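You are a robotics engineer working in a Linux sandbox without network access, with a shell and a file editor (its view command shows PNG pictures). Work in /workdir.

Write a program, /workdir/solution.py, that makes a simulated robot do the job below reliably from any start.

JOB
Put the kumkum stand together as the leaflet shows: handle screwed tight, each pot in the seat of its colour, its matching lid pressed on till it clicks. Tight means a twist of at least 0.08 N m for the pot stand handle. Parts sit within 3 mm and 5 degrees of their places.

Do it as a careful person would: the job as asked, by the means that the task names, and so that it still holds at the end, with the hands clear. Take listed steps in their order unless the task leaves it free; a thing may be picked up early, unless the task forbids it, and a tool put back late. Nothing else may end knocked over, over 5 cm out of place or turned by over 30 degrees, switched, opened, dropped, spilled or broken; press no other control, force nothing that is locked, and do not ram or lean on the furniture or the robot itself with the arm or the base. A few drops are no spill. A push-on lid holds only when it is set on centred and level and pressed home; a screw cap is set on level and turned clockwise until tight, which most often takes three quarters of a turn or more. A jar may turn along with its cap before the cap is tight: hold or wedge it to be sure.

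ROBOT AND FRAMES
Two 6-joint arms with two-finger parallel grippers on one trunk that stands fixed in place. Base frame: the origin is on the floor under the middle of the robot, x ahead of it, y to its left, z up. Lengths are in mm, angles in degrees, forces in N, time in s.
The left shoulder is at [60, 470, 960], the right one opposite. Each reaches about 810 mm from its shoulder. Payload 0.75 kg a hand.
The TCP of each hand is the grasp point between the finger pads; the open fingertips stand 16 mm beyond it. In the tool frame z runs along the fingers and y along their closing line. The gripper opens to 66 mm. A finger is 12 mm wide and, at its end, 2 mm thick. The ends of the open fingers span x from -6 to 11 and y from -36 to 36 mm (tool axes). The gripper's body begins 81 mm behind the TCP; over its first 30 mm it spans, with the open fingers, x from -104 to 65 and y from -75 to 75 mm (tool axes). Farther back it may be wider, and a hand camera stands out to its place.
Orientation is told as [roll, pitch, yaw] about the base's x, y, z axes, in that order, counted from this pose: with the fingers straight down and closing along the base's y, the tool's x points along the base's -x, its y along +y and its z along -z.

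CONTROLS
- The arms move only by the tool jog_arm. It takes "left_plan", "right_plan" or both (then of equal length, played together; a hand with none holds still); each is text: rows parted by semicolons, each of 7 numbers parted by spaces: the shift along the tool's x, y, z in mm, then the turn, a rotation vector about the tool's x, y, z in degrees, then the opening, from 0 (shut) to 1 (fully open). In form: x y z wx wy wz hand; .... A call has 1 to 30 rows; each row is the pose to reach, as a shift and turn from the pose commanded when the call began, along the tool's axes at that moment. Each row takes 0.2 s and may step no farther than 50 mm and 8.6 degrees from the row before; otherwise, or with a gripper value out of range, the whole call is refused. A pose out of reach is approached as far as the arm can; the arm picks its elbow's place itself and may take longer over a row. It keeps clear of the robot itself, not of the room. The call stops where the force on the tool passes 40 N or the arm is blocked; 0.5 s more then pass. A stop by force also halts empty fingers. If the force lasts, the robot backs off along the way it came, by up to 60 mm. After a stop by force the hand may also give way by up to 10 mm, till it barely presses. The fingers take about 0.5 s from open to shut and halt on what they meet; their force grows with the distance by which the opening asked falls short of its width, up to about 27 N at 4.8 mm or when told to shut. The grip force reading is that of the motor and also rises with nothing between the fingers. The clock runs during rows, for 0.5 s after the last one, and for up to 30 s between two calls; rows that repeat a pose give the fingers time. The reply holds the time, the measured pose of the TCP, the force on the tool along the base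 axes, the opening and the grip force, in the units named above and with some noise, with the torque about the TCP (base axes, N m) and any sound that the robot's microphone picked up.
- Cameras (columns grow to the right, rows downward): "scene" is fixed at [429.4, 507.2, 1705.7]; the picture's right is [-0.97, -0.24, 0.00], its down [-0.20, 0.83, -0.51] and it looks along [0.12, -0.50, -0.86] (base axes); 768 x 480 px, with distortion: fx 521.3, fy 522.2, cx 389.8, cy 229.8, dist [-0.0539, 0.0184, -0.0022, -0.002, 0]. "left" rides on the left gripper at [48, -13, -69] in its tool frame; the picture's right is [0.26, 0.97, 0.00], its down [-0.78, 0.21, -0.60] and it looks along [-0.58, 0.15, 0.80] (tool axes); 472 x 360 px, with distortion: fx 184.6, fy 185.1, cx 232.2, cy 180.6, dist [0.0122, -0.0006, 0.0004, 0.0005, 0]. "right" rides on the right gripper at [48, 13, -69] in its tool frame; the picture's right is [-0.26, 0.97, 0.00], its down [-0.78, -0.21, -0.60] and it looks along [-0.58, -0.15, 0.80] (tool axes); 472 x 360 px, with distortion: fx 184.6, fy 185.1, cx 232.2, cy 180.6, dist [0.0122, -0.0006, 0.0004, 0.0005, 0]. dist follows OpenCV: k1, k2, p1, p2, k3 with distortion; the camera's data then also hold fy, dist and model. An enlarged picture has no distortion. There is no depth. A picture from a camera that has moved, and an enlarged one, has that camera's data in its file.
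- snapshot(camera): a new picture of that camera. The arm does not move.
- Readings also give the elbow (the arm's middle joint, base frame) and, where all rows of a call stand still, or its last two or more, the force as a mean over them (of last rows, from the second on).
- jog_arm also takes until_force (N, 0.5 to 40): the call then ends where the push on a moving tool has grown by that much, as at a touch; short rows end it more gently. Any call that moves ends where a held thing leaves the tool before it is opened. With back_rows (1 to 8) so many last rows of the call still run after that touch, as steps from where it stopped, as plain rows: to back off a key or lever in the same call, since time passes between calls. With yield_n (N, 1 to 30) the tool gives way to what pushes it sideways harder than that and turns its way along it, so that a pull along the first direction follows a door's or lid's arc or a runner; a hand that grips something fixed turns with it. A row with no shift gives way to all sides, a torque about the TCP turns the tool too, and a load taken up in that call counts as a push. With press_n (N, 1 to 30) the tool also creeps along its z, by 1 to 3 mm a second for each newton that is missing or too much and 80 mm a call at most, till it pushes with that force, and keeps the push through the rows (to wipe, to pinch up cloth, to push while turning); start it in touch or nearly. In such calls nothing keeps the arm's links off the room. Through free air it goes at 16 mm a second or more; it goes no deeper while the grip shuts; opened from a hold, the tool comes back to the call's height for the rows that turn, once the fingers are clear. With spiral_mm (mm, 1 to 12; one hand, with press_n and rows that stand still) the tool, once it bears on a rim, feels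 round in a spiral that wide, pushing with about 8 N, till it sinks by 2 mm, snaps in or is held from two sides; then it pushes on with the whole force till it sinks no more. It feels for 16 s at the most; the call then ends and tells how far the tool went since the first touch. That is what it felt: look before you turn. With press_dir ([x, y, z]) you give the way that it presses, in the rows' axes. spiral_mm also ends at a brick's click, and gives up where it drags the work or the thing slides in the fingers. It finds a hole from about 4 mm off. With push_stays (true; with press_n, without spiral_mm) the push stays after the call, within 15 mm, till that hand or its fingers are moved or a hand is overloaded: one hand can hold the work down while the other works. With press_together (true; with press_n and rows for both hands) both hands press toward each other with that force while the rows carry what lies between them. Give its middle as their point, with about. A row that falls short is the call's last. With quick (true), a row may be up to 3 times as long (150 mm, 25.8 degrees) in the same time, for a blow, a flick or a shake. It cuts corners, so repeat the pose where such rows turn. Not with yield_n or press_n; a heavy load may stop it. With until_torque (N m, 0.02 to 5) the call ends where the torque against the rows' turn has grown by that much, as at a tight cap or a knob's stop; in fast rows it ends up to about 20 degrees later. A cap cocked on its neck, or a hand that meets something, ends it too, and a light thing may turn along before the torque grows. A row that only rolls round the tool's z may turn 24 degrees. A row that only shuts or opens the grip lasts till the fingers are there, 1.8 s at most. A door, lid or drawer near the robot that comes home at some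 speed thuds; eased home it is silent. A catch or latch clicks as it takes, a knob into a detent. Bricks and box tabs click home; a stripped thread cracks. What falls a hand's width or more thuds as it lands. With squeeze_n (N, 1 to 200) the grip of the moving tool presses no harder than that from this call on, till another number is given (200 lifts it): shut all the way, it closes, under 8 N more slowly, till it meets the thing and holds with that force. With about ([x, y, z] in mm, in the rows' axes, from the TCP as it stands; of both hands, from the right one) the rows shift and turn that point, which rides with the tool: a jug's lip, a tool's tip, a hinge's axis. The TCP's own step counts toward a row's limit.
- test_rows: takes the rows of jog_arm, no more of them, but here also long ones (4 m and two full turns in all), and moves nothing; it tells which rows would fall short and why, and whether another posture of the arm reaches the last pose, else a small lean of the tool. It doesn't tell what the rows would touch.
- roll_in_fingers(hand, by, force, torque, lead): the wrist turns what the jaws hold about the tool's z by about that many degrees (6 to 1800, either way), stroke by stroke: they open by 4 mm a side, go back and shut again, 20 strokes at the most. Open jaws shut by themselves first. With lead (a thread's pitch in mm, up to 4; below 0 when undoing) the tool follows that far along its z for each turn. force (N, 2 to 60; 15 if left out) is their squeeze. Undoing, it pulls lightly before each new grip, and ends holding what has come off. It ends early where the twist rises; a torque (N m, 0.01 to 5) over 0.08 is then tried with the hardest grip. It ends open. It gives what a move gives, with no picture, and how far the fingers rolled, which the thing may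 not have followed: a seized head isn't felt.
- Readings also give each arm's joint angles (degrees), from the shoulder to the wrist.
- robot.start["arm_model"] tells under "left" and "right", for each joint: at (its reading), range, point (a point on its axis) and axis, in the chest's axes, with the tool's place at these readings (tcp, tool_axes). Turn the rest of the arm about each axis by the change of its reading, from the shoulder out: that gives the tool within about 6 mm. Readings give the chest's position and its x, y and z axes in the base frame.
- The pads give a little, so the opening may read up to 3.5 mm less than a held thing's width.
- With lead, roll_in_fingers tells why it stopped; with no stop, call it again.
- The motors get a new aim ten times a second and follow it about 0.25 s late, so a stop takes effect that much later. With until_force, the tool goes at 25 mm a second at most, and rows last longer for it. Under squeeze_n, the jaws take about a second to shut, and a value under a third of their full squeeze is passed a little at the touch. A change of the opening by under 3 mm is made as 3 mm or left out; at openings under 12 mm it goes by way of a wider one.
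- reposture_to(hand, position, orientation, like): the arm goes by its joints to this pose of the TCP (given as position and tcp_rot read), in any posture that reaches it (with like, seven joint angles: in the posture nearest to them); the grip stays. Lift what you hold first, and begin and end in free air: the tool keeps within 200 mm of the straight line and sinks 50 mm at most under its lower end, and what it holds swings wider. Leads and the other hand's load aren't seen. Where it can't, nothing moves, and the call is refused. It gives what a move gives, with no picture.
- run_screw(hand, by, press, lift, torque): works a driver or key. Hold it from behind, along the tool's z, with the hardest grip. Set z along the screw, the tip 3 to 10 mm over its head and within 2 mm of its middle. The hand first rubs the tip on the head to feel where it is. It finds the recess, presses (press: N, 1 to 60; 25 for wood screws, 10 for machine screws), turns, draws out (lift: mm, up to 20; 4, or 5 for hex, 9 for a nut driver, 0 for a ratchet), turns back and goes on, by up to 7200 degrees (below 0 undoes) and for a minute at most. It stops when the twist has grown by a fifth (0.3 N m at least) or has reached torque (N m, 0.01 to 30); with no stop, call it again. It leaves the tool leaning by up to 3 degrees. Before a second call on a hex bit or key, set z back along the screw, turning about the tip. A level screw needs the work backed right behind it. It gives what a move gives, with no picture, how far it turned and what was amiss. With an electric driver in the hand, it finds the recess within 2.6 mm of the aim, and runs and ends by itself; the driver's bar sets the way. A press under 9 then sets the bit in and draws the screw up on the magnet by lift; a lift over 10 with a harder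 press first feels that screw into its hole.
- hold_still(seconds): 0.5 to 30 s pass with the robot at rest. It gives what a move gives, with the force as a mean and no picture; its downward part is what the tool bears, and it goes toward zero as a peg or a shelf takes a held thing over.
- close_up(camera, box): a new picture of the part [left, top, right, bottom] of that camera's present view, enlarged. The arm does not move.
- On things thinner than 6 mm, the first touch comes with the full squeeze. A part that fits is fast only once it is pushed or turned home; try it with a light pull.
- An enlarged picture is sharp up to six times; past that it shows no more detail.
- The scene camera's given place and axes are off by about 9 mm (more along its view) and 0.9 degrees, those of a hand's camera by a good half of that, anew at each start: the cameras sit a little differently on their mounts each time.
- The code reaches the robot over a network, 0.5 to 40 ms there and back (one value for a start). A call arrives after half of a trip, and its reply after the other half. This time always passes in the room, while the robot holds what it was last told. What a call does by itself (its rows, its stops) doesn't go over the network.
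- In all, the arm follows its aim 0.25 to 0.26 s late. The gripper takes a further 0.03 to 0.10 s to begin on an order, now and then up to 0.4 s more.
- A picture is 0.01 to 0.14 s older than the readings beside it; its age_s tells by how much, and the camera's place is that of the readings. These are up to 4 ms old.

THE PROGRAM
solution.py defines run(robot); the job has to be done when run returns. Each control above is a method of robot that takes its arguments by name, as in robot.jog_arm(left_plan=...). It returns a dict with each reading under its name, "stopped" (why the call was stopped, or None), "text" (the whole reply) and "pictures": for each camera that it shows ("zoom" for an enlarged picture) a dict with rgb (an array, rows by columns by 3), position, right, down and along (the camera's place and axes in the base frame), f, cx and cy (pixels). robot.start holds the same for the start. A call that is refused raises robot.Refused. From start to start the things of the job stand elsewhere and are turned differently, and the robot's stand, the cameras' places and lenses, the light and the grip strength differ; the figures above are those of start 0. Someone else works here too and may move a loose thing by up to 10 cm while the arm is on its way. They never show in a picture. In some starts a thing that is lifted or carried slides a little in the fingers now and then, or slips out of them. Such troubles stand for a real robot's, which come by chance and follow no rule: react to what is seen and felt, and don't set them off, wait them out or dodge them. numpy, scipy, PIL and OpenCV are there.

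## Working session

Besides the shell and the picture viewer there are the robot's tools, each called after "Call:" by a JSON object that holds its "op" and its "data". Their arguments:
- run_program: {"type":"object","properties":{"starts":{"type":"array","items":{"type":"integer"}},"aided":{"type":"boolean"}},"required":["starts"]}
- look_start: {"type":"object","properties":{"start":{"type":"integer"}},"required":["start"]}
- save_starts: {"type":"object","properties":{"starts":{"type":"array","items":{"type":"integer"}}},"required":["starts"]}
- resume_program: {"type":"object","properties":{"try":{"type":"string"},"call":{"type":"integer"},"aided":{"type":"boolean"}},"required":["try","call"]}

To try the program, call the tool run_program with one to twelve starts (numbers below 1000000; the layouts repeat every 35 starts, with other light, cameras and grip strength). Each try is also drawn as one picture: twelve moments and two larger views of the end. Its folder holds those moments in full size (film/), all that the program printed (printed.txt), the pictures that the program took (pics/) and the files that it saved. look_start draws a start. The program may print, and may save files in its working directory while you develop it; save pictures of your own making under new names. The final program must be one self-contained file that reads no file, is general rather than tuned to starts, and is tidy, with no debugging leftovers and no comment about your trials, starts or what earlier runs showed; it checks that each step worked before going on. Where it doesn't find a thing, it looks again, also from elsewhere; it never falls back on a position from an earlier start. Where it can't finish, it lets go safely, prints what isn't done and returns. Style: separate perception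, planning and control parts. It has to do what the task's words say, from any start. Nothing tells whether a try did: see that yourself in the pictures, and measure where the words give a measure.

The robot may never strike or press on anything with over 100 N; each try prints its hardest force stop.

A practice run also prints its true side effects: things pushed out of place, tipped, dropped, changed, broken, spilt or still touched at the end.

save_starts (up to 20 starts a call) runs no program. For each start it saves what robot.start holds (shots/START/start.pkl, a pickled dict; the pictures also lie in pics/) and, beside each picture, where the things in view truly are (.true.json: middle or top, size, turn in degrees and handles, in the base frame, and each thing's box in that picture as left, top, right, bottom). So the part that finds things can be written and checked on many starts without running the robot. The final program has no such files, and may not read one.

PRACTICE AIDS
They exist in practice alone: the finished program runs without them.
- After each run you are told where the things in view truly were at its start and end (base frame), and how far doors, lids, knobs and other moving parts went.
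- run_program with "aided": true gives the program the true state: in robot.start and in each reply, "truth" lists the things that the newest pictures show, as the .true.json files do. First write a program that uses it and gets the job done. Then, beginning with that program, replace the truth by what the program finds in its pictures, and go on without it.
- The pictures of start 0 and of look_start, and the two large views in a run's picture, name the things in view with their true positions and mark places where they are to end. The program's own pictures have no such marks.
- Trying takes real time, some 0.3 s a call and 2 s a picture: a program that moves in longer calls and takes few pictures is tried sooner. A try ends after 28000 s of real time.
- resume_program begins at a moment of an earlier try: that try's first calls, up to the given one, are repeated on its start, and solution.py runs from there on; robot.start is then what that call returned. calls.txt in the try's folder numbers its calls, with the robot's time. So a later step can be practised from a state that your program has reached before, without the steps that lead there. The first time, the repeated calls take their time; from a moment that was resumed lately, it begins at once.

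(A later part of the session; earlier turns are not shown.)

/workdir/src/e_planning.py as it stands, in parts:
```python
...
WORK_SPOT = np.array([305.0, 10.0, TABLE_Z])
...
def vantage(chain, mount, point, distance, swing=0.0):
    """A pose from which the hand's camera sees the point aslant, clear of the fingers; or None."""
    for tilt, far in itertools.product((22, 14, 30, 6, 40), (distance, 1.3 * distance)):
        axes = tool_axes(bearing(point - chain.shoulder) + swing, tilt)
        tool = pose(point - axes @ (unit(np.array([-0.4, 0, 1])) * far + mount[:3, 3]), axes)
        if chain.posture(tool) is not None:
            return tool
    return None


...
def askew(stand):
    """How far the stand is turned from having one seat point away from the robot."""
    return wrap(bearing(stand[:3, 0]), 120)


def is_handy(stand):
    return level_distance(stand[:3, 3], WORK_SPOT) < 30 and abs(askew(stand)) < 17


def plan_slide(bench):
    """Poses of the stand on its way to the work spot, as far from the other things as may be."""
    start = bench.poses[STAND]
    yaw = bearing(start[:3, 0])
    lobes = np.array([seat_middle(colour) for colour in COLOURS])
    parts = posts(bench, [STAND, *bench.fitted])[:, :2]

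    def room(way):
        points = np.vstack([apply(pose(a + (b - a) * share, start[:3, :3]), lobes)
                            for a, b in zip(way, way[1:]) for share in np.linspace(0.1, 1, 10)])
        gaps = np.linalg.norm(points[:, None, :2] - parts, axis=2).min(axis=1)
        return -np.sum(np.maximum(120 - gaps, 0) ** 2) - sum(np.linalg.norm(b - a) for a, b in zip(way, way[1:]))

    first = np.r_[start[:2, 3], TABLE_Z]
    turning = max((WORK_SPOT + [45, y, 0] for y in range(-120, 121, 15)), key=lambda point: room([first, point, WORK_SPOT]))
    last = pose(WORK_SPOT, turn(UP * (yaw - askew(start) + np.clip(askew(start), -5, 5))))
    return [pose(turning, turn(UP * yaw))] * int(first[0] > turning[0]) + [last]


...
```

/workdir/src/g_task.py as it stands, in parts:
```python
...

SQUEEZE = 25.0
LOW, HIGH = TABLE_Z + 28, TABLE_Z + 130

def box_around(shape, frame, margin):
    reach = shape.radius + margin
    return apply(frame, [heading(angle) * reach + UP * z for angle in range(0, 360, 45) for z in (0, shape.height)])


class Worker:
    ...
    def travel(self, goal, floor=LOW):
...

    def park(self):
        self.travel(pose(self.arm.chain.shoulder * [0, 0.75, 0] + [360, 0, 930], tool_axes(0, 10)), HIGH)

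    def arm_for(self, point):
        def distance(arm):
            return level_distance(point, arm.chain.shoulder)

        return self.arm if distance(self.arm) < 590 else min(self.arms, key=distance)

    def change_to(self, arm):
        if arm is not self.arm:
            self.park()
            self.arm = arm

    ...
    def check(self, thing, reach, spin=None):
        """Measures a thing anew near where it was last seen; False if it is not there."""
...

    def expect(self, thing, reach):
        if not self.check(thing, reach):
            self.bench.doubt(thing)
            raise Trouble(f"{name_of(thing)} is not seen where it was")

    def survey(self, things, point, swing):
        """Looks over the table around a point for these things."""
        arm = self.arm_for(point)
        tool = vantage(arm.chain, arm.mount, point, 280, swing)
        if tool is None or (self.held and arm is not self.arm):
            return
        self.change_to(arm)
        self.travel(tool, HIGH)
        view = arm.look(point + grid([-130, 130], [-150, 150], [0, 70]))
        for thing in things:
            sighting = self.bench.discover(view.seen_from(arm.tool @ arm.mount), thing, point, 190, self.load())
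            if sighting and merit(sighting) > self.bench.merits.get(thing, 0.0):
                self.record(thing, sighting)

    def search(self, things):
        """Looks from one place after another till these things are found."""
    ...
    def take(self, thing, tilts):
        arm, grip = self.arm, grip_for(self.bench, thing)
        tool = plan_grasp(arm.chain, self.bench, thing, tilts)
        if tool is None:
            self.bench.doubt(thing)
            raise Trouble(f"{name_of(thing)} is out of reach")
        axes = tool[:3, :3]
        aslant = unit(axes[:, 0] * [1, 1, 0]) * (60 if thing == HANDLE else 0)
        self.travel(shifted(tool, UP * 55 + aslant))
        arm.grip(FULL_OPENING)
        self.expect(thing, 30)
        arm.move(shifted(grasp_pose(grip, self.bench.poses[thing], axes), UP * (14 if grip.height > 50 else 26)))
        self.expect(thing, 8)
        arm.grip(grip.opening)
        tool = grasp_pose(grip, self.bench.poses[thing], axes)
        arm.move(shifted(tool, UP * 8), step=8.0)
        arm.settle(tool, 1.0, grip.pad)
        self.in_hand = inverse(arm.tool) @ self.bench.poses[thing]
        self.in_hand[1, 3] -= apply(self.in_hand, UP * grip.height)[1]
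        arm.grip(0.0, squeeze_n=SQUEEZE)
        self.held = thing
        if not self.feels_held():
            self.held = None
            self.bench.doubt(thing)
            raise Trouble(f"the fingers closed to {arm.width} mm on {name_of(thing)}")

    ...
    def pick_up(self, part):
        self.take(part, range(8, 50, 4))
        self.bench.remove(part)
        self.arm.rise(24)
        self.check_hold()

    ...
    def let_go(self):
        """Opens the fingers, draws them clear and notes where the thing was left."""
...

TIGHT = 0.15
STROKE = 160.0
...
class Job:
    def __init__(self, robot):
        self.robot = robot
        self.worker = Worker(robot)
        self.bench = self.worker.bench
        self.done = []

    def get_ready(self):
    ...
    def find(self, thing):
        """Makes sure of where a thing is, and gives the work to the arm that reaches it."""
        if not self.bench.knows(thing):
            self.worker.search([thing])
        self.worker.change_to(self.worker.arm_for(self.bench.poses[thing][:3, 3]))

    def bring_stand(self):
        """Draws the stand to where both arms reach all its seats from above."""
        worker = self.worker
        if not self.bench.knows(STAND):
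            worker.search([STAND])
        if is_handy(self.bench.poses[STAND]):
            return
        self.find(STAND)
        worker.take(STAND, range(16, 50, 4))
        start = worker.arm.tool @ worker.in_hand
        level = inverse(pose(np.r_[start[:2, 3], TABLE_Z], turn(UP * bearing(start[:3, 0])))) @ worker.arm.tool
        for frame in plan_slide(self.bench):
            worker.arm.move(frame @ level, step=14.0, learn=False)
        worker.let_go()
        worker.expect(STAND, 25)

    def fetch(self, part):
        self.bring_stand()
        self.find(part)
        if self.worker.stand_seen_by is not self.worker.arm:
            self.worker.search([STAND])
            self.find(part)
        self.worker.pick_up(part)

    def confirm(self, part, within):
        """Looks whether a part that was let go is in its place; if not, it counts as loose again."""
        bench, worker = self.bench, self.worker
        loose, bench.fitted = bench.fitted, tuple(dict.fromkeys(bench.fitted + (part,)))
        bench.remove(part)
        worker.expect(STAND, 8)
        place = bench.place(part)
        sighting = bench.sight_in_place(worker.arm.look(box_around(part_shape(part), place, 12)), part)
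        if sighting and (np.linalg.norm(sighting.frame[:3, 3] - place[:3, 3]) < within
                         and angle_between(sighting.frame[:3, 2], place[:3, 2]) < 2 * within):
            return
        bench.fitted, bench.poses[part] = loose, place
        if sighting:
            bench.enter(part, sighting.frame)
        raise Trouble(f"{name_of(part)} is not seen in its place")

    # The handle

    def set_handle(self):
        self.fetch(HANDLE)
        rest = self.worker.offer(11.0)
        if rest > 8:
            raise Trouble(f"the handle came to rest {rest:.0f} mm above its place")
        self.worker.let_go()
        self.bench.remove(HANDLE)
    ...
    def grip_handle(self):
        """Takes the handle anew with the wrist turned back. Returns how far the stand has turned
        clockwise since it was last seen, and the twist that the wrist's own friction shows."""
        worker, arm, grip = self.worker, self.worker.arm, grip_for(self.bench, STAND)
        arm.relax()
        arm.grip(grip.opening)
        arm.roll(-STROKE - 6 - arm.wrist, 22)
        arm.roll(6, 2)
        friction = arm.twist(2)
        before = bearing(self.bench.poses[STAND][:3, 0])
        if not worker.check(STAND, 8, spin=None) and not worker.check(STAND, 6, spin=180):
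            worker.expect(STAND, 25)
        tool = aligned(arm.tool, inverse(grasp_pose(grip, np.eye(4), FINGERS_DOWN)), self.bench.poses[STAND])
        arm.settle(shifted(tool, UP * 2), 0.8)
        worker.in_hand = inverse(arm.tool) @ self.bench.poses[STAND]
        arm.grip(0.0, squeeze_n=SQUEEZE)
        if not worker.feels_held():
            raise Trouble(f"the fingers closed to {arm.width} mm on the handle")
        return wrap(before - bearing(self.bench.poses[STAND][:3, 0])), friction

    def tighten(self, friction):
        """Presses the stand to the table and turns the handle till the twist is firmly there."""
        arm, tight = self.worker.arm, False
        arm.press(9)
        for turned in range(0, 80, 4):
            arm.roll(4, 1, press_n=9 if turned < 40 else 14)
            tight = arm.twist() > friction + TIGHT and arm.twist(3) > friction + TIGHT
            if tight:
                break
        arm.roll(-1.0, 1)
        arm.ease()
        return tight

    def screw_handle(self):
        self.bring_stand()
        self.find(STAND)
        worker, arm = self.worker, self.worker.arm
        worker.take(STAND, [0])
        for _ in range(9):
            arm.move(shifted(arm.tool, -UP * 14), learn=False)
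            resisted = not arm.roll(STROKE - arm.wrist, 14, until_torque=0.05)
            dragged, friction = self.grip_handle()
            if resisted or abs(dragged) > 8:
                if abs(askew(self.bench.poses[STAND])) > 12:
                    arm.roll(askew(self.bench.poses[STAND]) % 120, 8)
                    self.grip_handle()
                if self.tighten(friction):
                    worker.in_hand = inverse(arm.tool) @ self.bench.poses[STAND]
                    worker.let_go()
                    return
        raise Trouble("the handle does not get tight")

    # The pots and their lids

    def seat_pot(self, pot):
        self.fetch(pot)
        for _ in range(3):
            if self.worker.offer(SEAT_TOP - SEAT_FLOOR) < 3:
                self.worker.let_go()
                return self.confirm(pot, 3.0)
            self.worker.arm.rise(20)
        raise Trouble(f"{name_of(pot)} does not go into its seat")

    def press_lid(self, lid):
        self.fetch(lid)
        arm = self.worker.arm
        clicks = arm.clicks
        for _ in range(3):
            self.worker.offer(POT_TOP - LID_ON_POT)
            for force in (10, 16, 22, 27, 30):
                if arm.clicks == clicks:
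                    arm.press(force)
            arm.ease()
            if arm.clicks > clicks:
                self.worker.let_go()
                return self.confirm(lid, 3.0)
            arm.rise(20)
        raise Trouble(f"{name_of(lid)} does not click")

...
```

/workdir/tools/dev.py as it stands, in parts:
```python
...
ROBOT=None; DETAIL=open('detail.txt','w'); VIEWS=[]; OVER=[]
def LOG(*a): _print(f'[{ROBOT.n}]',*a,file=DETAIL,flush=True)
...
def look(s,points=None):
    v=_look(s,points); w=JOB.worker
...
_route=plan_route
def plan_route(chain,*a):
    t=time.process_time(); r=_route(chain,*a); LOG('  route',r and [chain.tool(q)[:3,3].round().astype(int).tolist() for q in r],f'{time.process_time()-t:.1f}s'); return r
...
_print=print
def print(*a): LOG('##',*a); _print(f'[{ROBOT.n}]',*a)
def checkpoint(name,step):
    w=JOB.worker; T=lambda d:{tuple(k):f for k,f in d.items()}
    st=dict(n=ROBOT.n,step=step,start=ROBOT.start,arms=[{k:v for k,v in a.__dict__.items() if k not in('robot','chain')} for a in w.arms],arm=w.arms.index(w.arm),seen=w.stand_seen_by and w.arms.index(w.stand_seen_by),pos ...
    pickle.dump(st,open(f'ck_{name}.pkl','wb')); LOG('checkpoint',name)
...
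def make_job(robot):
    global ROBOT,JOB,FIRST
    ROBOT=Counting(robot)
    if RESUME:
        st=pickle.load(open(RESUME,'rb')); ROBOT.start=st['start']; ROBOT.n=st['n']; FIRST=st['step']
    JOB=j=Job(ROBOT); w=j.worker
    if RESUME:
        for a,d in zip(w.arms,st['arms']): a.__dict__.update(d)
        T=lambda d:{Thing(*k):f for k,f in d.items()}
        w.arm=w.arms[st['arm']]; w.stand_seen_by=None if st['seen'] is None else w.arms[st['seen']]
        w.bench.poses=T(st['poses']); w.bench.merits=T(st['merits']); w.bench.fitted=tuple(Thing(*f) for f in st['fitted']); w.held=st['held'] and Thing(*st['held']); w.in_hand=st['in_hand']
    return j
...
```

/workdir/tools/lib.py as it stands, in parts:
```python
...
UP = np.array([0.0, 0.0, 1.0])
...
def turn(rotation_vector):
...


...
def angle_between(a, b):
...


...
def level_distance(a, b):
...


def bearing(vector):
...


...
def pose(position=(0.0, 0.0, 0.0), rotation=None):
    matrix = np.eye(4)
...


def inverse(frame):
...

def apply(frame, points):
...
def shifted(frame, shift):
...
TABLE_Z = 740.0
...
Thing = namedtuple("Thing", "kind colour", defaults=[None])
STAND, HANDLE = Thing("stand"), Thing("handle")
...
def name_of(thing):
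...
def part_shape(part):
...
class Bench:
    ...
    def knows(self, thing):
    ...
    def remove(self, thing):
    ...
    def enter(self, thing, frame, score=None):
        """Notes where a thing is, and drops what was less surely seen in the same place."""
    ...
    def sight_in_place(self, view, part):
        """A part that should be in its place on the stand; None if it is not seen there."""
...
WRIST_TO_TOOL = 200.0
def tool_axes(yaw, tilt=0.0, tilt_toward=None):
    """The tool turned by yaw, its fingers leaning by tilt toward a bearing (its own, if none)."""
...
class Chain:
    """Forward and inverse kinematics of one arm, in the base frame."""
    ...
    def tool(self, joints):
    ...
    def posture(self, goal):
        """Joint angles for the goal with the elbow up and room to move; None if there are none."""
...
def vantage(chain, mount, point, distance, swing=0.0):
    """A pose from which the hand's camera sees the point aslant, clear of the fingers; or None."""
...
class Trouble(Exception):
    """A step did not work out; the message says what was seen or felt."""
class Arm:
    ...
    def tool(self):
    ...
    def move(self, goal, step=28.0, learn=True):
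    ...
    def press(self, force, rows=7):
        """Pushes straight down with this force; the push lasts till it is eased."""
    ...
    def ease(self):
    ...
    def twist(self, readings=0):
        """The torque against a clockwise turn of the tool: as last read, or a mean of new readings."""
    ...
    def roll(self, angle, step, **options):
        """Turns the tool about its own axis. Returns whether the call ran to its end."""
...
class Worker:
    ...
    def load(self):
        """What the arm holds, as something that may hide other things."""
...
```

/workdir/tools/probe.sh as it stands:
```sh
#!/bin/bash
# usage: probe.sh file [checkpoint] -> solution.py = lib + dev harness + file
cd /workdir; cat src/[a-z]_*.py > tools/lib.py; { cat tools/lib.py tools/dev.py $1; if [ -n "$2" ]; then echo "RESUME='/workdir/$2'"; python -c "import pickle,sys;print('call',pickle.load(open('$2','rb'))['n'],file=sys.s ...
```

```bash
cd /workdir; cat > tools/ed.py <<'E'
def sub(path, old, new):
    path='/workdir/'+path; s=open(path).read(); assert s.count(old)==1,(path,old[:60],s.count(old)); open(path,'w').write(s.replace(old,new))
def cut(path, begin, end, new):
    path='/workdir/'+path; s=open(path).read(); i=s.index(begin); j=s.index(end,i) if end else len(s); open(path,'w').write(s[:i]+new+s[j:])
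E
cd tools; python - <<'E'
from ed import *
g='src/g_task.py'; p='src/e_planning.py'
cut(g,'    def park(self)','    def arm_for','''    def park(self):
        """Takes the arm aside. It sinks only once it is over the table."""
        aside = pose(self.arm.chain.shoulder * [0, 0.75, 0] + [360, 0, 930], tool_axes(0, 10))
        self.travel(aside, max(HIGH, self.arm.tool[2, 3] - 12))

''')
sub(p,"        if chain.posture(tool) is not None:\n            return tool","        if abs(apply(tool, -UP * WRIST_TO_TOOL)[1]) < 430 and chain.posture(tool) is not None:\n            return tool")
cut(p,'def is_handy','def plan_slide','')
sub(p,'''    yaw = bearing(start[:3, 0])
    lobes''','''    lobes''')
cut(p,'    last = pose(WORK_SPOT','def plan_route','''    axes = turn(UP * bearing(start[:3, 0]))
    return [pose(turning, axes)] * int(first[0] > turning[0]) + [pose(WORK_SPOT, axes)]


''')
cut(g,'    def bring_stand','    def confirm','''    def bring_stand(self):
        """Draws the stand to where both arms reach all its seats from above."""
        worker = self.worker
        if not self.bench.knows(STAND):
            worker.search([STAND])
        if level_distance(self.bench.poses[STAND][:3, 3], WORK_SPOT) < 32:
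            return
        self.find(STAND)
        self.tight = False
        worker.take(STAND, range(16, 50, 4))
        start = worker.arm.tool @ worker.in_hand
        level = inverse(pose(np.r_[start[:2, 3], TABLE_Z], turn(UP * bearing(start[:3, 0])))) @ worker.arm.tool
        for frame in plan_slide(self.bench):
            worker.arm.move(frame @ level, step=14.0, learn=False)
        worker.let_go()
        worker.expect(STAND, 20, spin=40)

    def fetch(self, part):
        """Picks up a part, once the stand is ready for it."""
        self.bring_stand()
        if part != HANDLE and (not self.tight or abs(askew(self.bench.poses[STAND])) > 20):
            self.screw_handle()
        self.find(part)
        if self.worker.stand_seen_by is not self.worker.arm:
            self.worker.search([STAND])
            self.find(part)
        self.worker.pick_up(part)

''')
sub(g,'''    def expect(self, thing, reach):
        if not self.check(thing, reach):''','''    def expect(self, thing, reach, spin=None):
        if not self.check(thing, reach, spin):''')
sub(g,"        self.done = []\n","        self.tight = False\n")
sub(g,"worker.check(STAND, 8, spin=None) and","worker.check(STAND, 8) and")
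cut(g,'    def tighten','    # The pots','''    def tighten(self, friction):
        """Presses the stand to the table and turns the handle slowly. Returns whether the twist
        is firmly there; gives up early where the handle still runs free."""
        arm, twists, tight = self.worker.arm, [], False
        arm.press(9)
        while len(twists) < 20 and not tight and (len(twists) < 5 or np.mean(twists[-3:]) > 0.045):
            arm.roll(4, 1, press_n=9 if len(twists) < 9 else 14)
            twists.append(arm.twist() - friction)
            tight = twists[-1] > TIGHT and arm.twist(3) - friction > TIGHT
        arm.roll(-1.0, 1)
        arm.ease()
        return tight

    def screw_handle(self):
        """Turns the handle, only ever clockwise, till it is tight and the stand, which then goes
        with it, has one seat pointing away from the robot."""
        self.bring_stand()
        self.find(STAND)
        worker, arm = self.worker, self.worker.arm
        worker.take(STAND, [0])
        self.tight = False
        for _ in range(12):
            if self.tight:
                arm.roll((askew(self.bench.poses[STAND]) - 2) % 120, 8)
                resisted = True
            else:
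                arm.move(shifted(arm.tool, -UP * 14), learn=False)
                resisted = not arm.roll(STROKE - arm.wrist, 14, until_torque=0.06)
            dragged, friction = self.grip_handle()
            self.tight = (resisted or abs(dragged) > 8) and self.tighten(friction)
            if self.tight and abs(askew(self.bench.poses[STAND])) < 12:
                worker.in_hand = inverse(arm.tool) @ self.bench.poses[STAND]
                worker.let_go()
                return self.confirm(HANDLE)
        raise Trouble("the handle does not get tight")

''')
cut(g,'    def confirm','    # The handle','''    def confirm(self, part):
        """Looks whether a part that was let go is in its place; if not, it counts as loose again."""
        bench, worker = self.bench, self.worker
        before, bench.fitted = bench.fitted, tuple(dict.fromkeys(bench.fitted + (part,)))
        bench.remove(part)
        if part == HANDLE:
            worker.arm.move(shifted(worker.arm.tool, worker.arm.tool[:3, 0] * 50))
        if not worker.check(STAND, 8):
            worker.expect(STAND, 20, spin=40)
        place = bench.place(part)
        sighting = bench.sight_in_place(worker.arm.look(box_around(part_shape(part), place, 12)), part)
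        if sighting and (np.linalg.norm(sighting.frame[:3, 3] - place[:3, 3]) < 3
                         and angle_between(sighting.frame[:3, 2], place[:3, 2]) < 5):
            return
        bench.fitted = before
        if part not in before:
            bench.poses[part] = place
            if sighting:
                bench.enter(part, sighting.frame)
        raise Trouble(f"{name_of(part)} is not seen in its place")

''')
sub(g,'self.confirm(pot, 3.0)','self.confirm(pot)'); sub(g,'self.confirm(lid, 3.0)','self.confirm(lid)')
sub('tools/dev.py','st=dict(n=ROBOT.n,','st=dict(tight=JOB.tight,n=ROBOT.n,'); sub('tools/dev.py',"        T=lambda d:{Thing(*k)","        j.tight=st.get('tight',False); T=lambda d:{Thing(*k)")
sub('tools/dev.py',"def print(*a): LOG('##',*a); _print(f'[{ROBOT.n}]',*a)","def print(*a): LOG('##',*a); _print(f'[{ROBOT.n}]',*[str(x).replace('; the commanded pose is now the measured one','').replace(' (the readings are from after the stop)','') for x in a])")
E
cat > p5.py <<'E'
def probe(j):
    j.screw_handle(); w=j.worker; a=w.arm
    w.take(STAND,[0]); a.press(12); T=[]
    for k in range(8): a.roll(-4,1,press_n=12); T.append(a.twist(3))
    _print('back',np.round(T,2).tolist()); T=[]
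    for k in range(14): a.roll(4,1,press_n=12); T.append(a.twist(3))
    _print('on',np.round(T,2).tolist()); a.ease(); w.let_go()
E
cd ..; tools/probe.sh tools/p5.py runs/025_start0/ck_2_1.pkl
```

```text
call 125
```

Call:
{"op": "resume_program", "data": {"try": "025_start0", "call": 125}}

```text
start 0: the program ran to its end; ended at 498 s after 169 calls; force stops 3, the hardest at 67 N; side effects: none; picture: runs/027_start0/film.png
truly, at the start (base frame, mm): three-seat pot stand middle [553.0, 32.0, 754.0], turned -115.0 degrees; red powder pot middle [536.0, 302.0, 762.0], turned -96.0 degrees; yellow powder pot middle [613.0, 294.0, 762.0], turned -96.0 degrees; green powder pot middle [527.0, 212.0, 762.0], turned -96.0 degrees; pot stand handle middle [616.0, -244.0, 791.0], turned -80.0 degrees; red pot lid middle [539.0, -257.0, 763.0], turned -80.0 degrees; yellow pot lid middle [523.0, -169.0, 763.0], turned -80.0 degrees; green pot lid middle [600.0, -155.0, 763.0], turned -80.0 degrees; powder pot tray middle [569.0, 253.0, 746.0], turned -96.0 degrees
truly, at the end (base frame, mm): three-seat pot stand middle [307.0, 7.0, 754.0], turned -101.0 degrees; red powder pot middle [536.0, 302.0, 762.0], turned -96.0 degrees; yellow powder pot middle [613.0, 294.0, 762.0], turned -96.0 degrees; green powder pot middle [527.0, 212.0, 762.0], turned -96.0 degrees; pot stand handle middle [294.0, 9.0, 803.0], turned -46.0 degrees; red pot lid middle [539.0, -257.0, 763.0], turned -80.0 degrees; yellow pot lid middle [523.0, -169.0, 763.0], turned -80.0 degrees; green pot lid middle [600.0, -155.0, 763.0], turned -80.0 degrees; powder pot tray middle [569.0, 253.0, 746.0], turned -96.0 degrees; pot lid tray middle [568.0, -206.0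, 748.0], turned -80.0 degrees
[294] ~~~~~^^^^^^^^
  File "solution.py", line 1688, in g
    r=f(s,*a,**k)
  File "solution.py", line 1505, in confirm
    worker.arm.move(shifted(worker.arm.tool, worker.arm.tool[:3, 0] * 50))
    ~~~~~~~~~~~~~~~^^^^^^^^^^^^^^^^^^^^^^^^^^^^^^^^^^^^^^^^^^^^^^^^^^^^^^^
  File "solution.py", line 1122, in move
    raise Trouble(f"the {self.side} arm does not reach {goal[:3, 3].round()}")
<run_path>.Trouble: the right arm does not reach [333.  42. 863.]

[294] real 185
```

```bash
cd /workdir; D=runs/027_start0/detail.txt; grep -E "grip_handle|tighten|record|twist" $D | grep -v "(2,)" | sed -E 's/np.float64//g; s/ off .*//; s/([0-9]\.[0-9]{2})[0-9]+/\1/g' | awk '/twist/{printf "%s ",$3; next}{print}' | cut -c1-170
```

```text
[128]   record the stand 1.07 [309.7  22.7 740.6] -17
[130]   record the stand 1.02 [310.3  24.1 740.6] -17
[146]   record the stand 1.06 [311.4  24.2 739.8] -17
[150]   grip_handle ((0.16), (-0.02)) wrist -160
[159]   record the stand 1.11 [310.6  23.7 739.7] -17
[161]   grip_handle ((-0.10), (0.01)) wrist -160
[170]   record the stand 1.10 [310.4  22.8 739.8] -17
[175]   grip_handle ((0.16), (0.00)) wrist -160
[184]   record the stand 1.15 [310.4  21.9 739.8] -17
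[189]   grip_handle ((0.27), (-0.00)) wrist -161
[189] > tighten 
0.17 0.16 [204]   record the stand 1.15 [310.5  21.6 739.8] -17
[208]   grip_handle ((-0.04), (2.05e-07)) wrist -160
[208] > tighten 
0.12 0.24 0.23 [224]   record the stand 1.18 [303.9  23.1 739.9] -18
[229]   grip_handle ((0.85), (0.01)) wrist -159
[229] > tighten 
0.15 0.19 0.15 0.06 0.17 0.14 0.21 0.19 [254]   record the stand 1.15 [298.   20.3 740. ] -15
[257]   grip_handle ((-2.78), (-0.02)) wrist -158
[257] > tighten 
0.15 0.12 0.19 0.15 [276]   record the stand 1.16 [291.5  15.6 740. ] -12
[278]   grip_handle ((-3.47), (0.01)) wrist -158
[278] > tighten 
0.15 0.17 0.11 0.19 0.16 
```

```bash
cd /workdir/tools; python - <<'E'
from ed import *
g='src/g_task.py'
sub(g,'''                arm.roll((askew(self''','''                arm.move(shifted(arm.tool, UP * 4), learn=False)
                arm.roll((askew(self''')
sub(g,'''        if part == HANDLE:
            worker.arm.move(shifted(worker.arm.tool, worker.arm.tool[:3, 0] * 50))
''','''        if part == HANDLE:
            worker.face(bench.place(HANDLE)[:3, 3] + UP * 35, 190)
''')
cut(g,'    def survey','        view = arm.look(point','''    def face(self, point, distance, swing=0.0):
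        """Brings the camera to where it sees a point aslant. Returns whether there is such a place."""
        tool = vantage(self.arm.chain, self.arm.mount, point, distance, swing)
        if tool is not None:
            self.travel(tool, HIGH)
        return tool is not None

    def survey(self, things, point, swing):
        """Looks over the table around a point for these things."""
        if not self.held:
            self.change_to(self.arm_for(point))
        if not self.face(point, 280, swing):
            return
        arm = self.arm
''')
sub(g,'TIGHT = 0.15','TIGHT = 0.13')
sub(g,'SQUEEZE = 25.0\n','')
import re
s=open('/workdir/'+g).read().replace(', squeeze_n=SQUEEZE',', squeeze_n=SQUEEZE').replace('LOW, HIGH =','SQUEEZE = 30.0\nLOW, HIGH ='); open('/workdir/'+g,'w').write(s)
E
cd ..; tools/probe.sh tools/p5.py runs/025_start0/ck_2_1.pkl
```

```text
call 125
```

Call:
{"op": "resume_program", "data": {"try": "025_start0", "call": 125}}

```text
start 0: the program ran to its end; ended at 537 s after 212 calls; force stops 0; side effects: none; picture: runs/028_start0/film.png
truly, at the start (base frame, mm): three-seat pot stand middle [553.0, 32.0, 754.0], turned -115.0 degrees; red powder pot middle [536.0, 302.0, 762.0], turned -96.0 degrees; yellow powder pot middle [613.0, 294.0, 762.0], turned -96.0 degrees; green powder pot middle [527.0, 212.0, 762.0], turned -96.0 degrees; pot stand handle middle [616.0, -244.0, 791.0], turned -80.0 degrees; red pot lid middle [539.0, -257.0, 763.0], turned -80.0 degrees; yellow pot lid middle [523.0, -169.0, 763.0], turned -80.0 degrees; green pot lid middle [600.0, -155.0, 763.0], turned -80.0 degrees; powder pot tray middle [569.0, 253.0, 746.0], turned -96.0 degrees
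truly, at the end (base frame, mm): three-seat pot stand middle [307.0, 8.0, 754.0], turned 154.0 degrees; red powder pot middle [536.0, 302.0, 762.0], turned -96.0 degrees; yellow powder pot middle [613.0, 294.0, 762.0], turned -96.0 degrees; green powder pot middle [527.0, 212.0, 762.0], turned -96.0 degrees; pot stand handle middle [313.0, 20.0, 803.0], turned -136.0 degrees; red pot lid middle [539.0, -257.0, 763.0], turned -80.0 degrees; yellow pot lid middle [523.0, -169.0, 763.0], turned -80.0 degrees; green pot lid middle [600.0, -155.0, 763.0], turned -80.0 degrees; powder pot tray middle [569.0, 253.0, 746.0], turned -96.0 degrees; pot lid tray middle [568.0, -206.0, 748.0], turned -80.0 degrees
back [-0.11, -0.11, -0.08, -0.17, -0.18, -0.14, -0.13, -0.11]
on [0.09, 0.11, 0.12, 0.14, 0.14, 0.35, 0.25, 0.13, 0.09, 0.21, 0.31, 0.42, 0.24, 0.19]
[337] real 228
```

```bash
cd /workdir; D=runs/028_start0/detail.txt; grep -E "grip_handle|tighten|record|twist|None r12|  grip [0-9]+\.[0-9] [12]" $D | grep -v "(2,)" | sed -E 's/np.float64//g; s/ off .*//; s/([0-9]\.[0-9]{2})[0-9]+/\1/g' | awk '/twist/{printf "%s ",$3; next}{print}' | cut -c1-170 | tail -22
```

```text
[147]   grip_handle ((0.06), (-0.02)) wrist -160
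[156]   record the stand 1.09 [309.1  23.2 740. ] -17
[161]   grip 23.9 27.0
[161]   grip_handle ((0.01), (0.02)) wrist -160
[170]   record the stand 1.08 [308.8  22.8 740.1] -17
[175]   grip 23.9 26.6
[175]   grip_handle ((-0.05), (-0.01)) wrist -160
[184]   record the stand 1.10 [308.3  22.5 739.8] -17
[189]   grip 23.9 27.0
[189]   grip_handle ((-0.13), (0.01)) wrist -161
[189] > tighten 
0.15 0.19 [206]   record the stand 1.20 [307.9  24.7 739.5] -118
[210]   grip 23.9 27.1
[210]   grip_handle ((101.56), (0.02)) wrist -161
[210] > tighten 
0.12 0.14 0.13 0.16 0.17 [229]   record the stand 1.13 [308.7  24.3 739.6] -118
[230] m9 None r12 s0.82 p0.00 l305 at [308.1  23.6 757. ] d [-0.7 -0.8  0.6 -0.5  0.4  0. ]
[230] m10 None r12 s0.82 p0.00 l305 at [308.1  23.6 757. ] d [-0.7 -0.8  0.6 -0.5  0.4  0. ]
[234]   record the stand 1.12 [308.1  22.8 740.1] -118
[236]   record the stand 1.06 [307.7  23.8 740. ] -118
[243]   grip 24.2 27.0
-0.10 -0.10 -0.08 -0.17 -0.17 -0.14 -0.12 -0.10 0.08 0.10 0.11 0.14 0.14 0.34 0.24 0.12 0.08 0.21 0.30 0.42 0.23 0.19 
```

```bash
cd /workdir; tools/probe.sh tools/none.py; python tools/smoke.py; cat > tools/log.sh <<'E'
#!/bin/bash
# usage: log.sh RUN_START from to [grep -v pattern]
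D=$(ls -d /workdir/runs/$1 | tail -1)/detail.txt
awk -F'[][]' -v a=$2 -v b=$3 '$2>=a && $2<=b' $D | grep -vE "checkpoint|!! stopped|^\[[0-9]+\] m[0-9]+ .* p(0\.0[0-9]|-0).* l[0-9]+ at .*XX|${4:-ZZZZ}" | sed -E 's/np.float64//g; s/array//g; s/ off \[.*//; s/([0-9]\.[0-9]{2})[0-9]+/\1/g; s/ +/ /g; s/\[ /[/g' | cut -c1-${W:-130}
E
chmod +x tools/log.sh
```

```text
unbound set()first jog ok
```

Call:
{"op": "run_program", "data": {"starts": [0,1,2,3]}}

```text
start 0: the program ran to its end; ended at 724 s after 444 calls; force stops 0; side effects: none; picture: runs/029_start0/film.png
truly, at the start (base frame, mm): three-seat pot stand middle [553.0, 32.0, 754.0], turned -115.0 degrees; red powder pot middle [536.0, 302.0, 762.0], turned -96.0 degrees; yellow powder pot middle [613.0, 294.0, 762.0], turned -96.0 degrees; green powder pot middle [527.0, 212.0, 762.0], turned -96.0 degrees; pot stand handle middle [616.0, -244.0, 791.0], turned -80.0 degrees; red pot lid middle [539.0, -257.0, 763.0], turned -80.0 degrees; yellow pot lid middle [523.0, -169.0, 763.0], turned -80.0 degrees; green pot lid middle [600.0, -155.0, 763.0], turned -80.0 degrees; powder pot tray middle [569.0, 253.0, 746.0], turned -96.0 degrees
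truly, at the end (base frame, mm): three-seat pot stand middle [302.0, -1.0, 754.0], turned 153.0 degrees; red powder pot middle [361.0, 13.0, 768.0], turned 142.0 degrees; yellow powder pot middle [280.0, 55.0, 768.0], turned -140.0 degrees; green powder pot middle [285.0, -37.0, 768.0], turned -24.0 degrees; pot stand handle middle [308.0, 11.0, 803.0], turned -123.0 degrees; red pot lid middle [361.0, 13.0, 797.0], turned 45.0 degrees; yellow pot lid middle [280.0, 55.0, 797.0], turned -134.0 degrees; green pot lid middle [285.0, -37.0, 797.0], turned -44.0 degrees; powder pot tray middle [569.0, 253.0, 746.0], turned -96.0 degrees; pot lid tray middle [566.0, -207.0, 748.0], turned -80.0 degrees
[432] Trouble: the right arm has no free way to [ 360. -353.  930.]
[436] Trouble: the right arm has no free way to [ 360. -353.  930.]
[444] The kumkum stand is put together.
[444] real 725

start 1: the program ran to its end; ended at 869 s after 547 calls; force stops 0; side effects: none; picture: runs/029_start1/film.png
truly, at the start (base frame, mm): three-seat pot stand middle [550.0, -16.0, 754.0], turned -92.0 degrees; red powder pot middle [482.0, 245.0, 762.0], turned -90.0 degrees; yellow powder pot middle [560.0, 245.0, 762.0], turned -90.0 degrees; green powder pot middle [482.0, 155.0, 762.0], turned -90.0 degrees; pot stand handle middle [571.0, -311.0, 791.0], turned -100.0 degrees; red pot lid middle [495.0, -298.0, 763.0], turned -100.0 degrees; yellow pot lid middle [510.0, -209.0, 763.0], turned -100.0 degrees; green pot lid middle [587.0, -223.0, 763.0], turned -100.0 degrees; pot lid tray middle [540.0, -260.0, 748.0], turned -100.0 degrees; powder pot tray middle [520.0, 200.0, 746.0], turned -90.0 degrees
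truly, at the end (base frame, mm): three-seat pot stand middle [295.0, 5.0, 754.0], turned 162.0 degrees; red powder pot middle [351.0, 27.0, 768.0], turned 146.0 degrees; yellow powder pot middle [263.0, 56.0, 768.0], turned -130.0 degrees; green powder pot middle [282.0, -34.0, 768.0], turned -3.0 degrees; pot stand handle middle [299.0, 17.0, 803.0], turned -84.0 degrees; red pot lid middle [351.0, 27.0, 797.0], turned -62.0 degrees; yellow pot lid middle [263.0, 56.0, 797.0], turned -151.0 degrees; green pot lid middle [282.0, -34.0, 797.0], turned -65.0 degrees; pot lid tray middle [539.0, -261.0, 748.0], turned -100.0 degrees; powder pot tray middle [520.0, 200.0, 746.0], turned -90.0 degrees
[49] Trouble: the right arm does not reach [551. -35. 803.]
[63] Trouble: the right arm stopped: stopped in row 17 (right hand): the held thing left the tool
[93] Trouble: the handle is not seen where it was
[332] Trouble: the green pot is not seen where it was
[376] Trouble: the left arm has no free way to [360. 353. 930.]
[488] Trouble: the right arm does not reach [361.  17. 832.]
[547] The kumkum stand is put together.
[547] real 841

start 2: the program ran to its end; ended at 203 s after 127 calls; force stops 0; side effects: pot stand is still touched; picture: runs/029_start2/film.png
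truly, at the start (base frame, mm): three-seat pot stand middle [529.0, -3.0, 754.0], turned -102.0 degrees; red powder pot middle [477.0, 244.0, 762.0], turned -89.0 degrees; yellow powder pot middle [554.0, 246.0, 762.0], turned -89.0 degrees; green powder pot middle [478.0, 154.0, 762.0], turned -89.0 degrees; pot stand handle middle [553.0, -278.0, 791.0], turned -104.0 degrees; red pot lid middle [477.0, -259.0, 763.0], turned -104.0 degrees; yellow pot lid middle [500.0, -172.0, 763.0], turned -104.0 degrees; green pot lid middle [575.0, -191.0, 763.0], turned -104.0 degrees; pot lid tray middle [525.0, -225.0, 748.0], turned -104.0 degrees; powder pot tray middle [515.0, 200.0, 746.0], turned -89.0 degrees
truly, at the end (base frame, mm): three-seat pot stand middle [528.0, -4.0, 754.0], turned -102.0 degrees; red powder pot middle [477.0, 244.0, 762.0], turned -89.0 degrees; yellow powder pot middle [554.0, 246.0, 762.0], turned -89.0 degrees; green powder pot middle [478.0, 154.0, 762.0], turned -89.0 degrees; pot stand handle middle [553.0, -278.0, 791.0], turned -104.0 degrees; red pot lid middle [477.0, -259.0, 763.0], turned -104.0 degrees; yellow pot lid middle [500.0, -172.0, 763.0], turned -104.0 degrees; green pot lid middle [575.0, -191.0, 763.0], turned -104.0 degrees; powder pot tray middle [515.0, 200.0, 746.0], turned -89.0 degrees; pot lid tray middle [525.0, -225.0, 748.0], turned -104.0 degrees; kumkum stand leaflet middle [760.0, -17.0, 873.0], turned -92.0 degrees
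[48] Trouble: the right arm does not reach [ 349. -111.  776.]
[64] Trouble: the right arm does not reach [ 348. -112.  776.]
[79] Trouble: the right arm does not reach [ 348. -112.  775.]
[95] Trouble: the right arm does not reach [ 348. -112.  777.]
[110] Trouble: the right arm does not reach [ 348. -112.  777.]
[127] Trouble: the right arm does not reach [ 349. -111.  775.]
[127] Not done: set the handle on the stud; screw the handle tight; seat the red pot; seat the yellow pot; seat the green pot; press on the green lid; press on the yellow lid; press on the red lid; draw the hands clear
[127] real 192

start 3: the program ran to its end; ended at 250 s after 142 calls; force stops 0; side effects: pot stand is still touched; picture: runs/029_start3/film.png
truly, at the start (base frame, mm): three-seat pot stand middle [539.0, 15.0, 754.0], turned -77.0 degrees; red powder pot middle [474.0, 276.0, 762.0], turned -73.0 degrees; yellow powder pot middle [548.0, 298.0, 762.0], turned -73.0 degrees; green powder pot middle [500.0, 190.0, 762.0], turned -73.0 degrees; pot stand handle middle [545.0, -244.0, 791.0], turned -93.0 degrees; red pot lid middle [467.0, -240.0, 763.0], turned -93.0 degrees; yellow pot lid middle [473.0, -150.0, 763.0], turned -93.0 degrees; green pot lid middle [551.0, -154.0, 763.0], turned -93.0 degrees; pot lid tray middle [508.0, -197.0, 748.0], turned -93.0 degrees; powder pot tray middle [523.0, 244.0, 746.0], turned -73.0 degrees
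truly, at the end (base frame, mm): three-seat pot stand middle [538.0, 16.0, 754.0], turned -77.0 degrees; red powder pot middle [474.0, 276.0, 762.0], turned -73.0 degrees; yellow powder pot middle [548.0, 298.0, 762.0], turned -73.0 degrees; green powder pot middle [500.0, 190.0, 762.0], turned -73.0 degrees; pot stand handle middle [545.0, -244.0, 791.0], turned -93.0 degrees; red pot lid middle [467.0, -240.0, 763.0], turned -93.0 degrees; yellow pot lid middle [473.0, -150.0, 763.0], turned -93.0 degrees; green pot lid middle [551.0, -154.0, 763.0], turned -93.0 degrees; pot lid tray middle [508.0, -197.0, 748.0], turned -93.0 degrees; powder pot tray middle [523.0, 244.0, 746.0], turned -73.0 degrees; kumkum stand leaflet middle [791.0, 54.0, 873.0], turned -96.0 degrees
[56] Trouble: the stand is not seen where it was
[77] Trouble: the left arm does not reach [349. 131. 779.]
[94] Trouble: the left arm does not reach [348. 132. 775.]
[109] Trouble: the left arm does not reach [349. 131. 776.]
[125] Trouble: the left arm does not reach [349. 131. 777.]
[142] Trouble: the left arm does not reach [349. 132. 776.]
[142] Not done: set the handle on the stud; screw the handle tight; seat the red pot; seat the yellow pot; seat the green pot; press on the green lid; press on the yellow lid; press on the red lid; draw the hands clear
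[142] real 239
```

```bash
cd /workdir; for s in 1 2 3; do grep -E "grasp|Trouble" runs/029_start$s/detail.txt | head -4 | sed 's/array//g' | cut -c1-130; done; tools/log.sh 029_start1 40 50 "  grip |settle"; tools/log.sh 029_start1 84 100 "  grip |settle|route|p0.00 XX"| head -24; tools/log.sh 029_start3 50 57 "  grip |settle|route"
```

```text
[45]   grasp (([532.7, -34.5, 781.8]), 20, ([42.7, 59.5, 48.2,  0. , 52.3, -0.1]))
[49] ## Trouble: the right arm does not reach [551. -35. 803.]
[53]   grasp (([550.1, -35.2, 777.2]), 24, ([41.6, 60.3, 48.6,  0. , 47.2, -0.1]))
[63] ## Trouble: the right arm stopped: stopped in row 17 (right hand): the held thing left the tool; the commanded pose is now th
[35]   grasp (([527. ,  -7.3, 778.9]), 24, ([44.7, 60.8, 47.2,  0. , 48. , -0.1]))
[48] ## Trouble: the right arm does not reach [ 349. -111.  776.]
[53]   grasp (([523.6,  -4.4, 775.7]), 24, ([45.1, 61. , 47.5,  0. , 47.6, -0.1]))
[64] ## Trouble: the right arm does not reach [ 348. -112.  776.]
[52]   grasp (([536.5,   4.6, 777.2]), 32, ([ 39. ,  62.6,  46.5,  24.9,  46.7, -48.9]))
[56] ## Trouble: the stand is not seen where it was
[64]   grasp (([523.5,  14.8, 777.8]), 24, ([44.5, 58.7, 51.6, -0. , 45.7, -0. ]))
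[77] ## Trouble: the left arm does not reach [349. 131. 779.]
[42] route [[358, -351, 929], [468, -357, 898]] 0.0s
[45] m82 None r12 s0.31 p0.00 l284 at [480.6 -295.5 749. ] d [3.6 -1.5 4. 0.3 -2.1 -0.3]
[45] m83 None r12 s0.57 p0.00 l216 at [590.5 -319.7 748.4] d [-3.5 1.3 3.4 2.6 2.6 -0.3]
[45] m84 None r12 s0.41 p0.00 l148 at [492. -188.7 746.8] d [0. -2.7 1.8 -1. -1. -0. ]
[45] record the handle 0.57 [590.6 -321.2 747. ] -0
[45] m85 red r23 s0.41 p0.52 l420 at [520.3 -287.5 721.6] d [10.3 12.5 -23.4 -2.8 4.8 14.4]
[45] m86 red r23 s0.53 p0.00 l410 at [565.7 -57.9 748.4] d [-4.3 -6.9 3.4 4. -0.7 -6.2]
[45] m87 red r23 s0.54 p0.00 l446 at [660.4 -18.5 745.6] d [-2.6 -0.5 0.6 4.1 0.5 -4.6]
[45] > set_handle 
[45] > bring_stand 
[45] > take the stand
[45] grasp (([532.7, -34.5, 781.8]), 20, ([42.7, 59.5, 48.2, 0. , 52.3, -0.1]))
[45] route [[469, -359, 894], [533, -34, 837]] 0.0s
[49] m88 stand s0.64 p0.79 l1360 at [543.3 -13.8 748.1] d [9.2 19.3 2.4 4.3 2.8 -5. ]
[49] record the stand 1.03 [551.8 -33.4 741.2] -8
[49] ## Trouble: the right arm does not reach [551. -35. 803.]
[49] > free_hand 
[84] > let_go 
[89] m95 stand s0.71 p0.76 l1524 at [316.5 7.2 740.1] d [0.4 5.4 -2.8 0.7 0.7 -31.9]
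[89] record the stand 1.08 [316.1 7. 740. ] -72
[89] > pick_up the handle
[89] > take the handle
[89] grasp (([592.9, -324. , 815.6]), 8, ([15.3, 43.8, 70.1, 0.1, 58.1, -0.4]))
[93] m96 None r12 s0.38 p0.00 l271 at [582.4 -335.3 734.3] d [-8.2 -14.1 -12.8 -1.6 -1.5 0.7]
[93] ## Trouble: the handle is not seen where it was
[93] > free_hand 
[97] > set_handle 
[97] > bring_stand 
[97] > search ['handle']
[97] > survey ['handle'] [590.6 -321.2 745. ]
[52] > take the stand
[52] grasp (([536.5, 4.6, 777.2]), 32, ([39. , 62.6, 46.5, 24.9, 46.7, -48.9]))
[56] m102 stand s0.36 p0.71 l1100 at [533. 6.5 741.5] d [-4.3 5. -0.1 -1.4 1.2 0.6]
[56] ## Trouble: the stand is not seen where it was
[56] > free_hand 
```

```bash
cd /workdir; tools/log.sh 029_start1 326 342 "  grip |settle|route" | head -16; tools/log.sh 029_start1 374 376 "  grip |settle"; tools/log.sh 029_start1 484 489 "  grip " ; for s in 0 1; do grep -A3 "> confirm" runs/029_start$s/detail.txt >/dev/null; awk '/> confirm/{c=1;next} /> (seat|press|park|bring|free)/{c=0} c&&/ r(12|23) /{print}' runs/029_start$s/detail.txt | awk 'NR%2==0' | sed -E 's/ at \[[^]]*\]//; s/ +/ /g' | cut -c1-100; done
```

```text
[326] m143 stand s0.57 p0.67 l1876 at [294.5 9.1 740. ] d [0.1 0.4 -0.2 0.3 0. 0.1]
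[326] record the stand 0.90 [294.6 9. 740. ] -110
[327] m144 yellow r23 s0.68 p0.84 l407 at [259.5 50.6 750.3] d [-0.7 1.3 -0.9 2.2 2.1 1.8]
[327] m145 yellow r23 s0.71 p0.84 l407 at [259.6 50.7 750.2] d [-0.6 1.4 -1. 2.4 1.9 2.2]
[327] > seat_pot the green pot
[327] > bring_stand 
[327] > pick_up the green pot
[327] > take the green pot
[327] grasp (([491.9, 141.5, 771.4]), 8, ([37.3, 46.3, 74.8, -0. , 50.9, -0. ]))
[332] m146 green r23 s0.81 p0.00 l408 at [480.9 147.1 744.8] d [-11.5 5.9 1.5 2.4 2.7 0.7]
[332] ## Trouble: the green pot is not seen where it was
[332] > free_hand 
[336] > seat_pot the green pot
[336] > bring_stand 
[336] > search ['green pot']
[336] > survey ['green pot'] [492.4 141.2 745. ]
[374] > confirm the green pot
[375] m157 stand s0.61 p0.60 l2072 at [293.7 9.5 739.9] d [-0.1 -0.2 0. -0.2 0.3 0.4]
[375] record the stand 0.91 [293.6 9.4 739.9] -109
[376] m158 green r23 s0.83 p0.64 l408 at [275.9 -40.9 751.3] d [-0.1 -0.3 0.4 -0.5 0.5 -2.1]
[376] m159 green r23 s0.84 p0.61 l409 at [275.9 -40.9 751.2] d [-0.1 -0.3 0.4 -0.5 0.5 1.6]
[376] > press_lid the green lid
[376] > bring_stand 
[376] > park 
[376] route None 0.0s
[376] ## Trouble: the left arm has no free way to [360. 353. 930.]
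[376] > free_hand 
[487] m185 red r23 s0.94 p0.80 l118 at [6.4 0.1 35.7] d [0.2 0. -2. 0.8 -1.1 -0.3]
[488] m186 stand s0.58 p0.58 l1094 at [310.8 9.2 740.5] d [0.1 5.8 0.1 0.1 0.4 0.2]
[488] record the stand 0.87 [310.9 9.4 740.3] -113
[488] ## Trouble: the right arm does not reach [361. 17. 832.]
[488] > free_hand 
[177] m73 None r12 s0.82 p0.00 l306 d [-0.7 -0.9 0.8 -0.4 0.3 0. ]
[215] m85 red r23 s0.86 p0.88 l408 d [ 0.6 -0.1 0.2 0.4 -0.5 -0.8]
[255] m95 yellow r23 s0.71 p0.82 l407 d [-0.5 1.3 -0.8 2.4 1.4 2.7]
[295] m105 green r23 s0.85 p0.58 l408 d [-0.1 -0.3 0.4 -0.3 0.3 -0.9]
[342] m117 green r23 s0.86 p0.83 l228 d [ 0.2 -0.1 -0.3 -0. 0.1 0. ]
[390] m127 yellow r23 s0.85 p0.75 l232 d [ 0.8 -0.3 -1.8 0.4 -0.9 0. ]
[432] m137 red r23 s0.89 p0.84 l232 d [-0.1 -0.4 1. 0.8 0.4 -0. ]
[246] m123 None r12 s0.79 p0.00 l307 d [-0.7 -0.7 0.8 -0.4 0.4 0. ]
[293] m135 red r23 s0.85 p0.88 l407 d [ 0.4 -0.4 0.2 0.3 -0.8 -0.5]
[327] m145 yellow r23 s0.71 p0.84 l407 d [-0.6 1.4 -1. 2.4 1.9 2.2]
[376] m159 green r23 s0.84 p0.61 l409 d [-0.1 -0.3 0.4 -0.5 0.5 1.6]
[423] m171 green r23 s0.85 p0.88 l232 d [ 0.3 0.2 -1.1 -0.3 0.1 0. ]
[467] m181 yellow r23 s0.81 p0.78 l232 d [ 0.7 -0.7 -1.5 0.4 -0.5 0. ]
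[544] m196 red r23 s0.85 p0.81 l234 d [ 0. -0.1 1.1 -0.9 -1.3 0. ]
```

```bash
cd /workdir; for s in 1 2 3; do awk '/> set_handle/{exit} /> survey/{printf "\n S%s%s:",$(NF-2),$(NF-1)} /record/{sub(/.*record the /,""); sub(/ +[-0-9]+ off.*/,""); gsub(/ +/," "); gsub(/\.[0-9] /," "); printf " %s;",$0}' runs/029_start$s/detail.txt | cut -c1-250; echo; done; python - <<'E'
import sys,pickle; sys.path.insert(0,'tools')
from lib import *
c=Chain(pickle.load(open('shots/0/start.pkl','rb')),'right')
for e in(0,10,20,25,30,35,40,45,55): t=c.tool(np.array([0,40,e,0,60,0.])); print(e,round(np.linalg.norm(apply(t,-UP*200)-c.shoulder)),end='; ')
E
```

```text
 S[510.220.: red pot 0.79 [496 236 741.4]; yellow pot 0.86 [579 231 743.7]; green pot 0.89 [492 141 743.2];
 S510.-240.: green lid 1.20 [ 622 -234 736.6]; yellow lid 1.20 [ 536 -210 745.4]; red lid 1.31 [ 506 -300 740.6];
 S[510.-10.:
 S330.-150.:
 S[330.150.: stand 0.95 [534 -33 745.7];
 S[600.330.: red pot 0.81 [484 239 740.2];
 S600.-350.:
 S[510.220.: red pot 0.81 [498. 238 745.3];
 S510.-240.: handle 0.57 [ 590 -321 747. ];


 S[510.220.: red pot 1.03 [475 93. 745.7]; yellow pot 0.85 [561 249 734.8]; green pot 0.98 [482 156 738.6];
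 S510.-240.: yellow pot 0.92 [ 534 -157 731. ]; green lid 1.24 [ 615 -185 741.5]; yellow lid 1.38 [ 530 -163. 749.2]; red lid 1.34 [ 500 -252 744.1];
 S[510.-10.: stand 0.95 [528 -5 742.9];
 S330.-150.: yellow pot 0.59 [477 -70 735.9];
 S[330.150.: yellow pot 0.78 [450 -5 734.4];
 S[600.330.: yellow pot 1.02 [562 243 737.8];
 S600.-350.: handle 0.58 [ 570 -279 742.3];


 S[510.220.: red pot 0.76 [482 271 743.9]; yellow pot 0.82 [566 294 742.2]; green pot 0.85 [511 181 746.5];
 S510.-240.: green lid 1.26 [ 580 -150 738. ]; yellow lid 1.21 [ 497. -140 744.2]; red lid 1.31 [ 483 -234. 741.5];
 S[510.-10.: stand 0.89 [537 1 741.6];
 S330.-150.:
 S[330.150.: yellow pot 0.91 [514 -47 736.8];
 S[600.330.: red pot 0.79 [479 274 746. ];
 S600.-350.:
 S[510.220.: red pot 0.80 [482 275. 737.5];
 S510.-240.:
 S[510.-10.: handle 0.68 [ 524 -175 751.4]; red pot 1.08 [506. 44 724.8];

0 603; 10 606; 20 604; 25 601; 30 598; 35 593; 40 587; 45 580; 55 562; 
```

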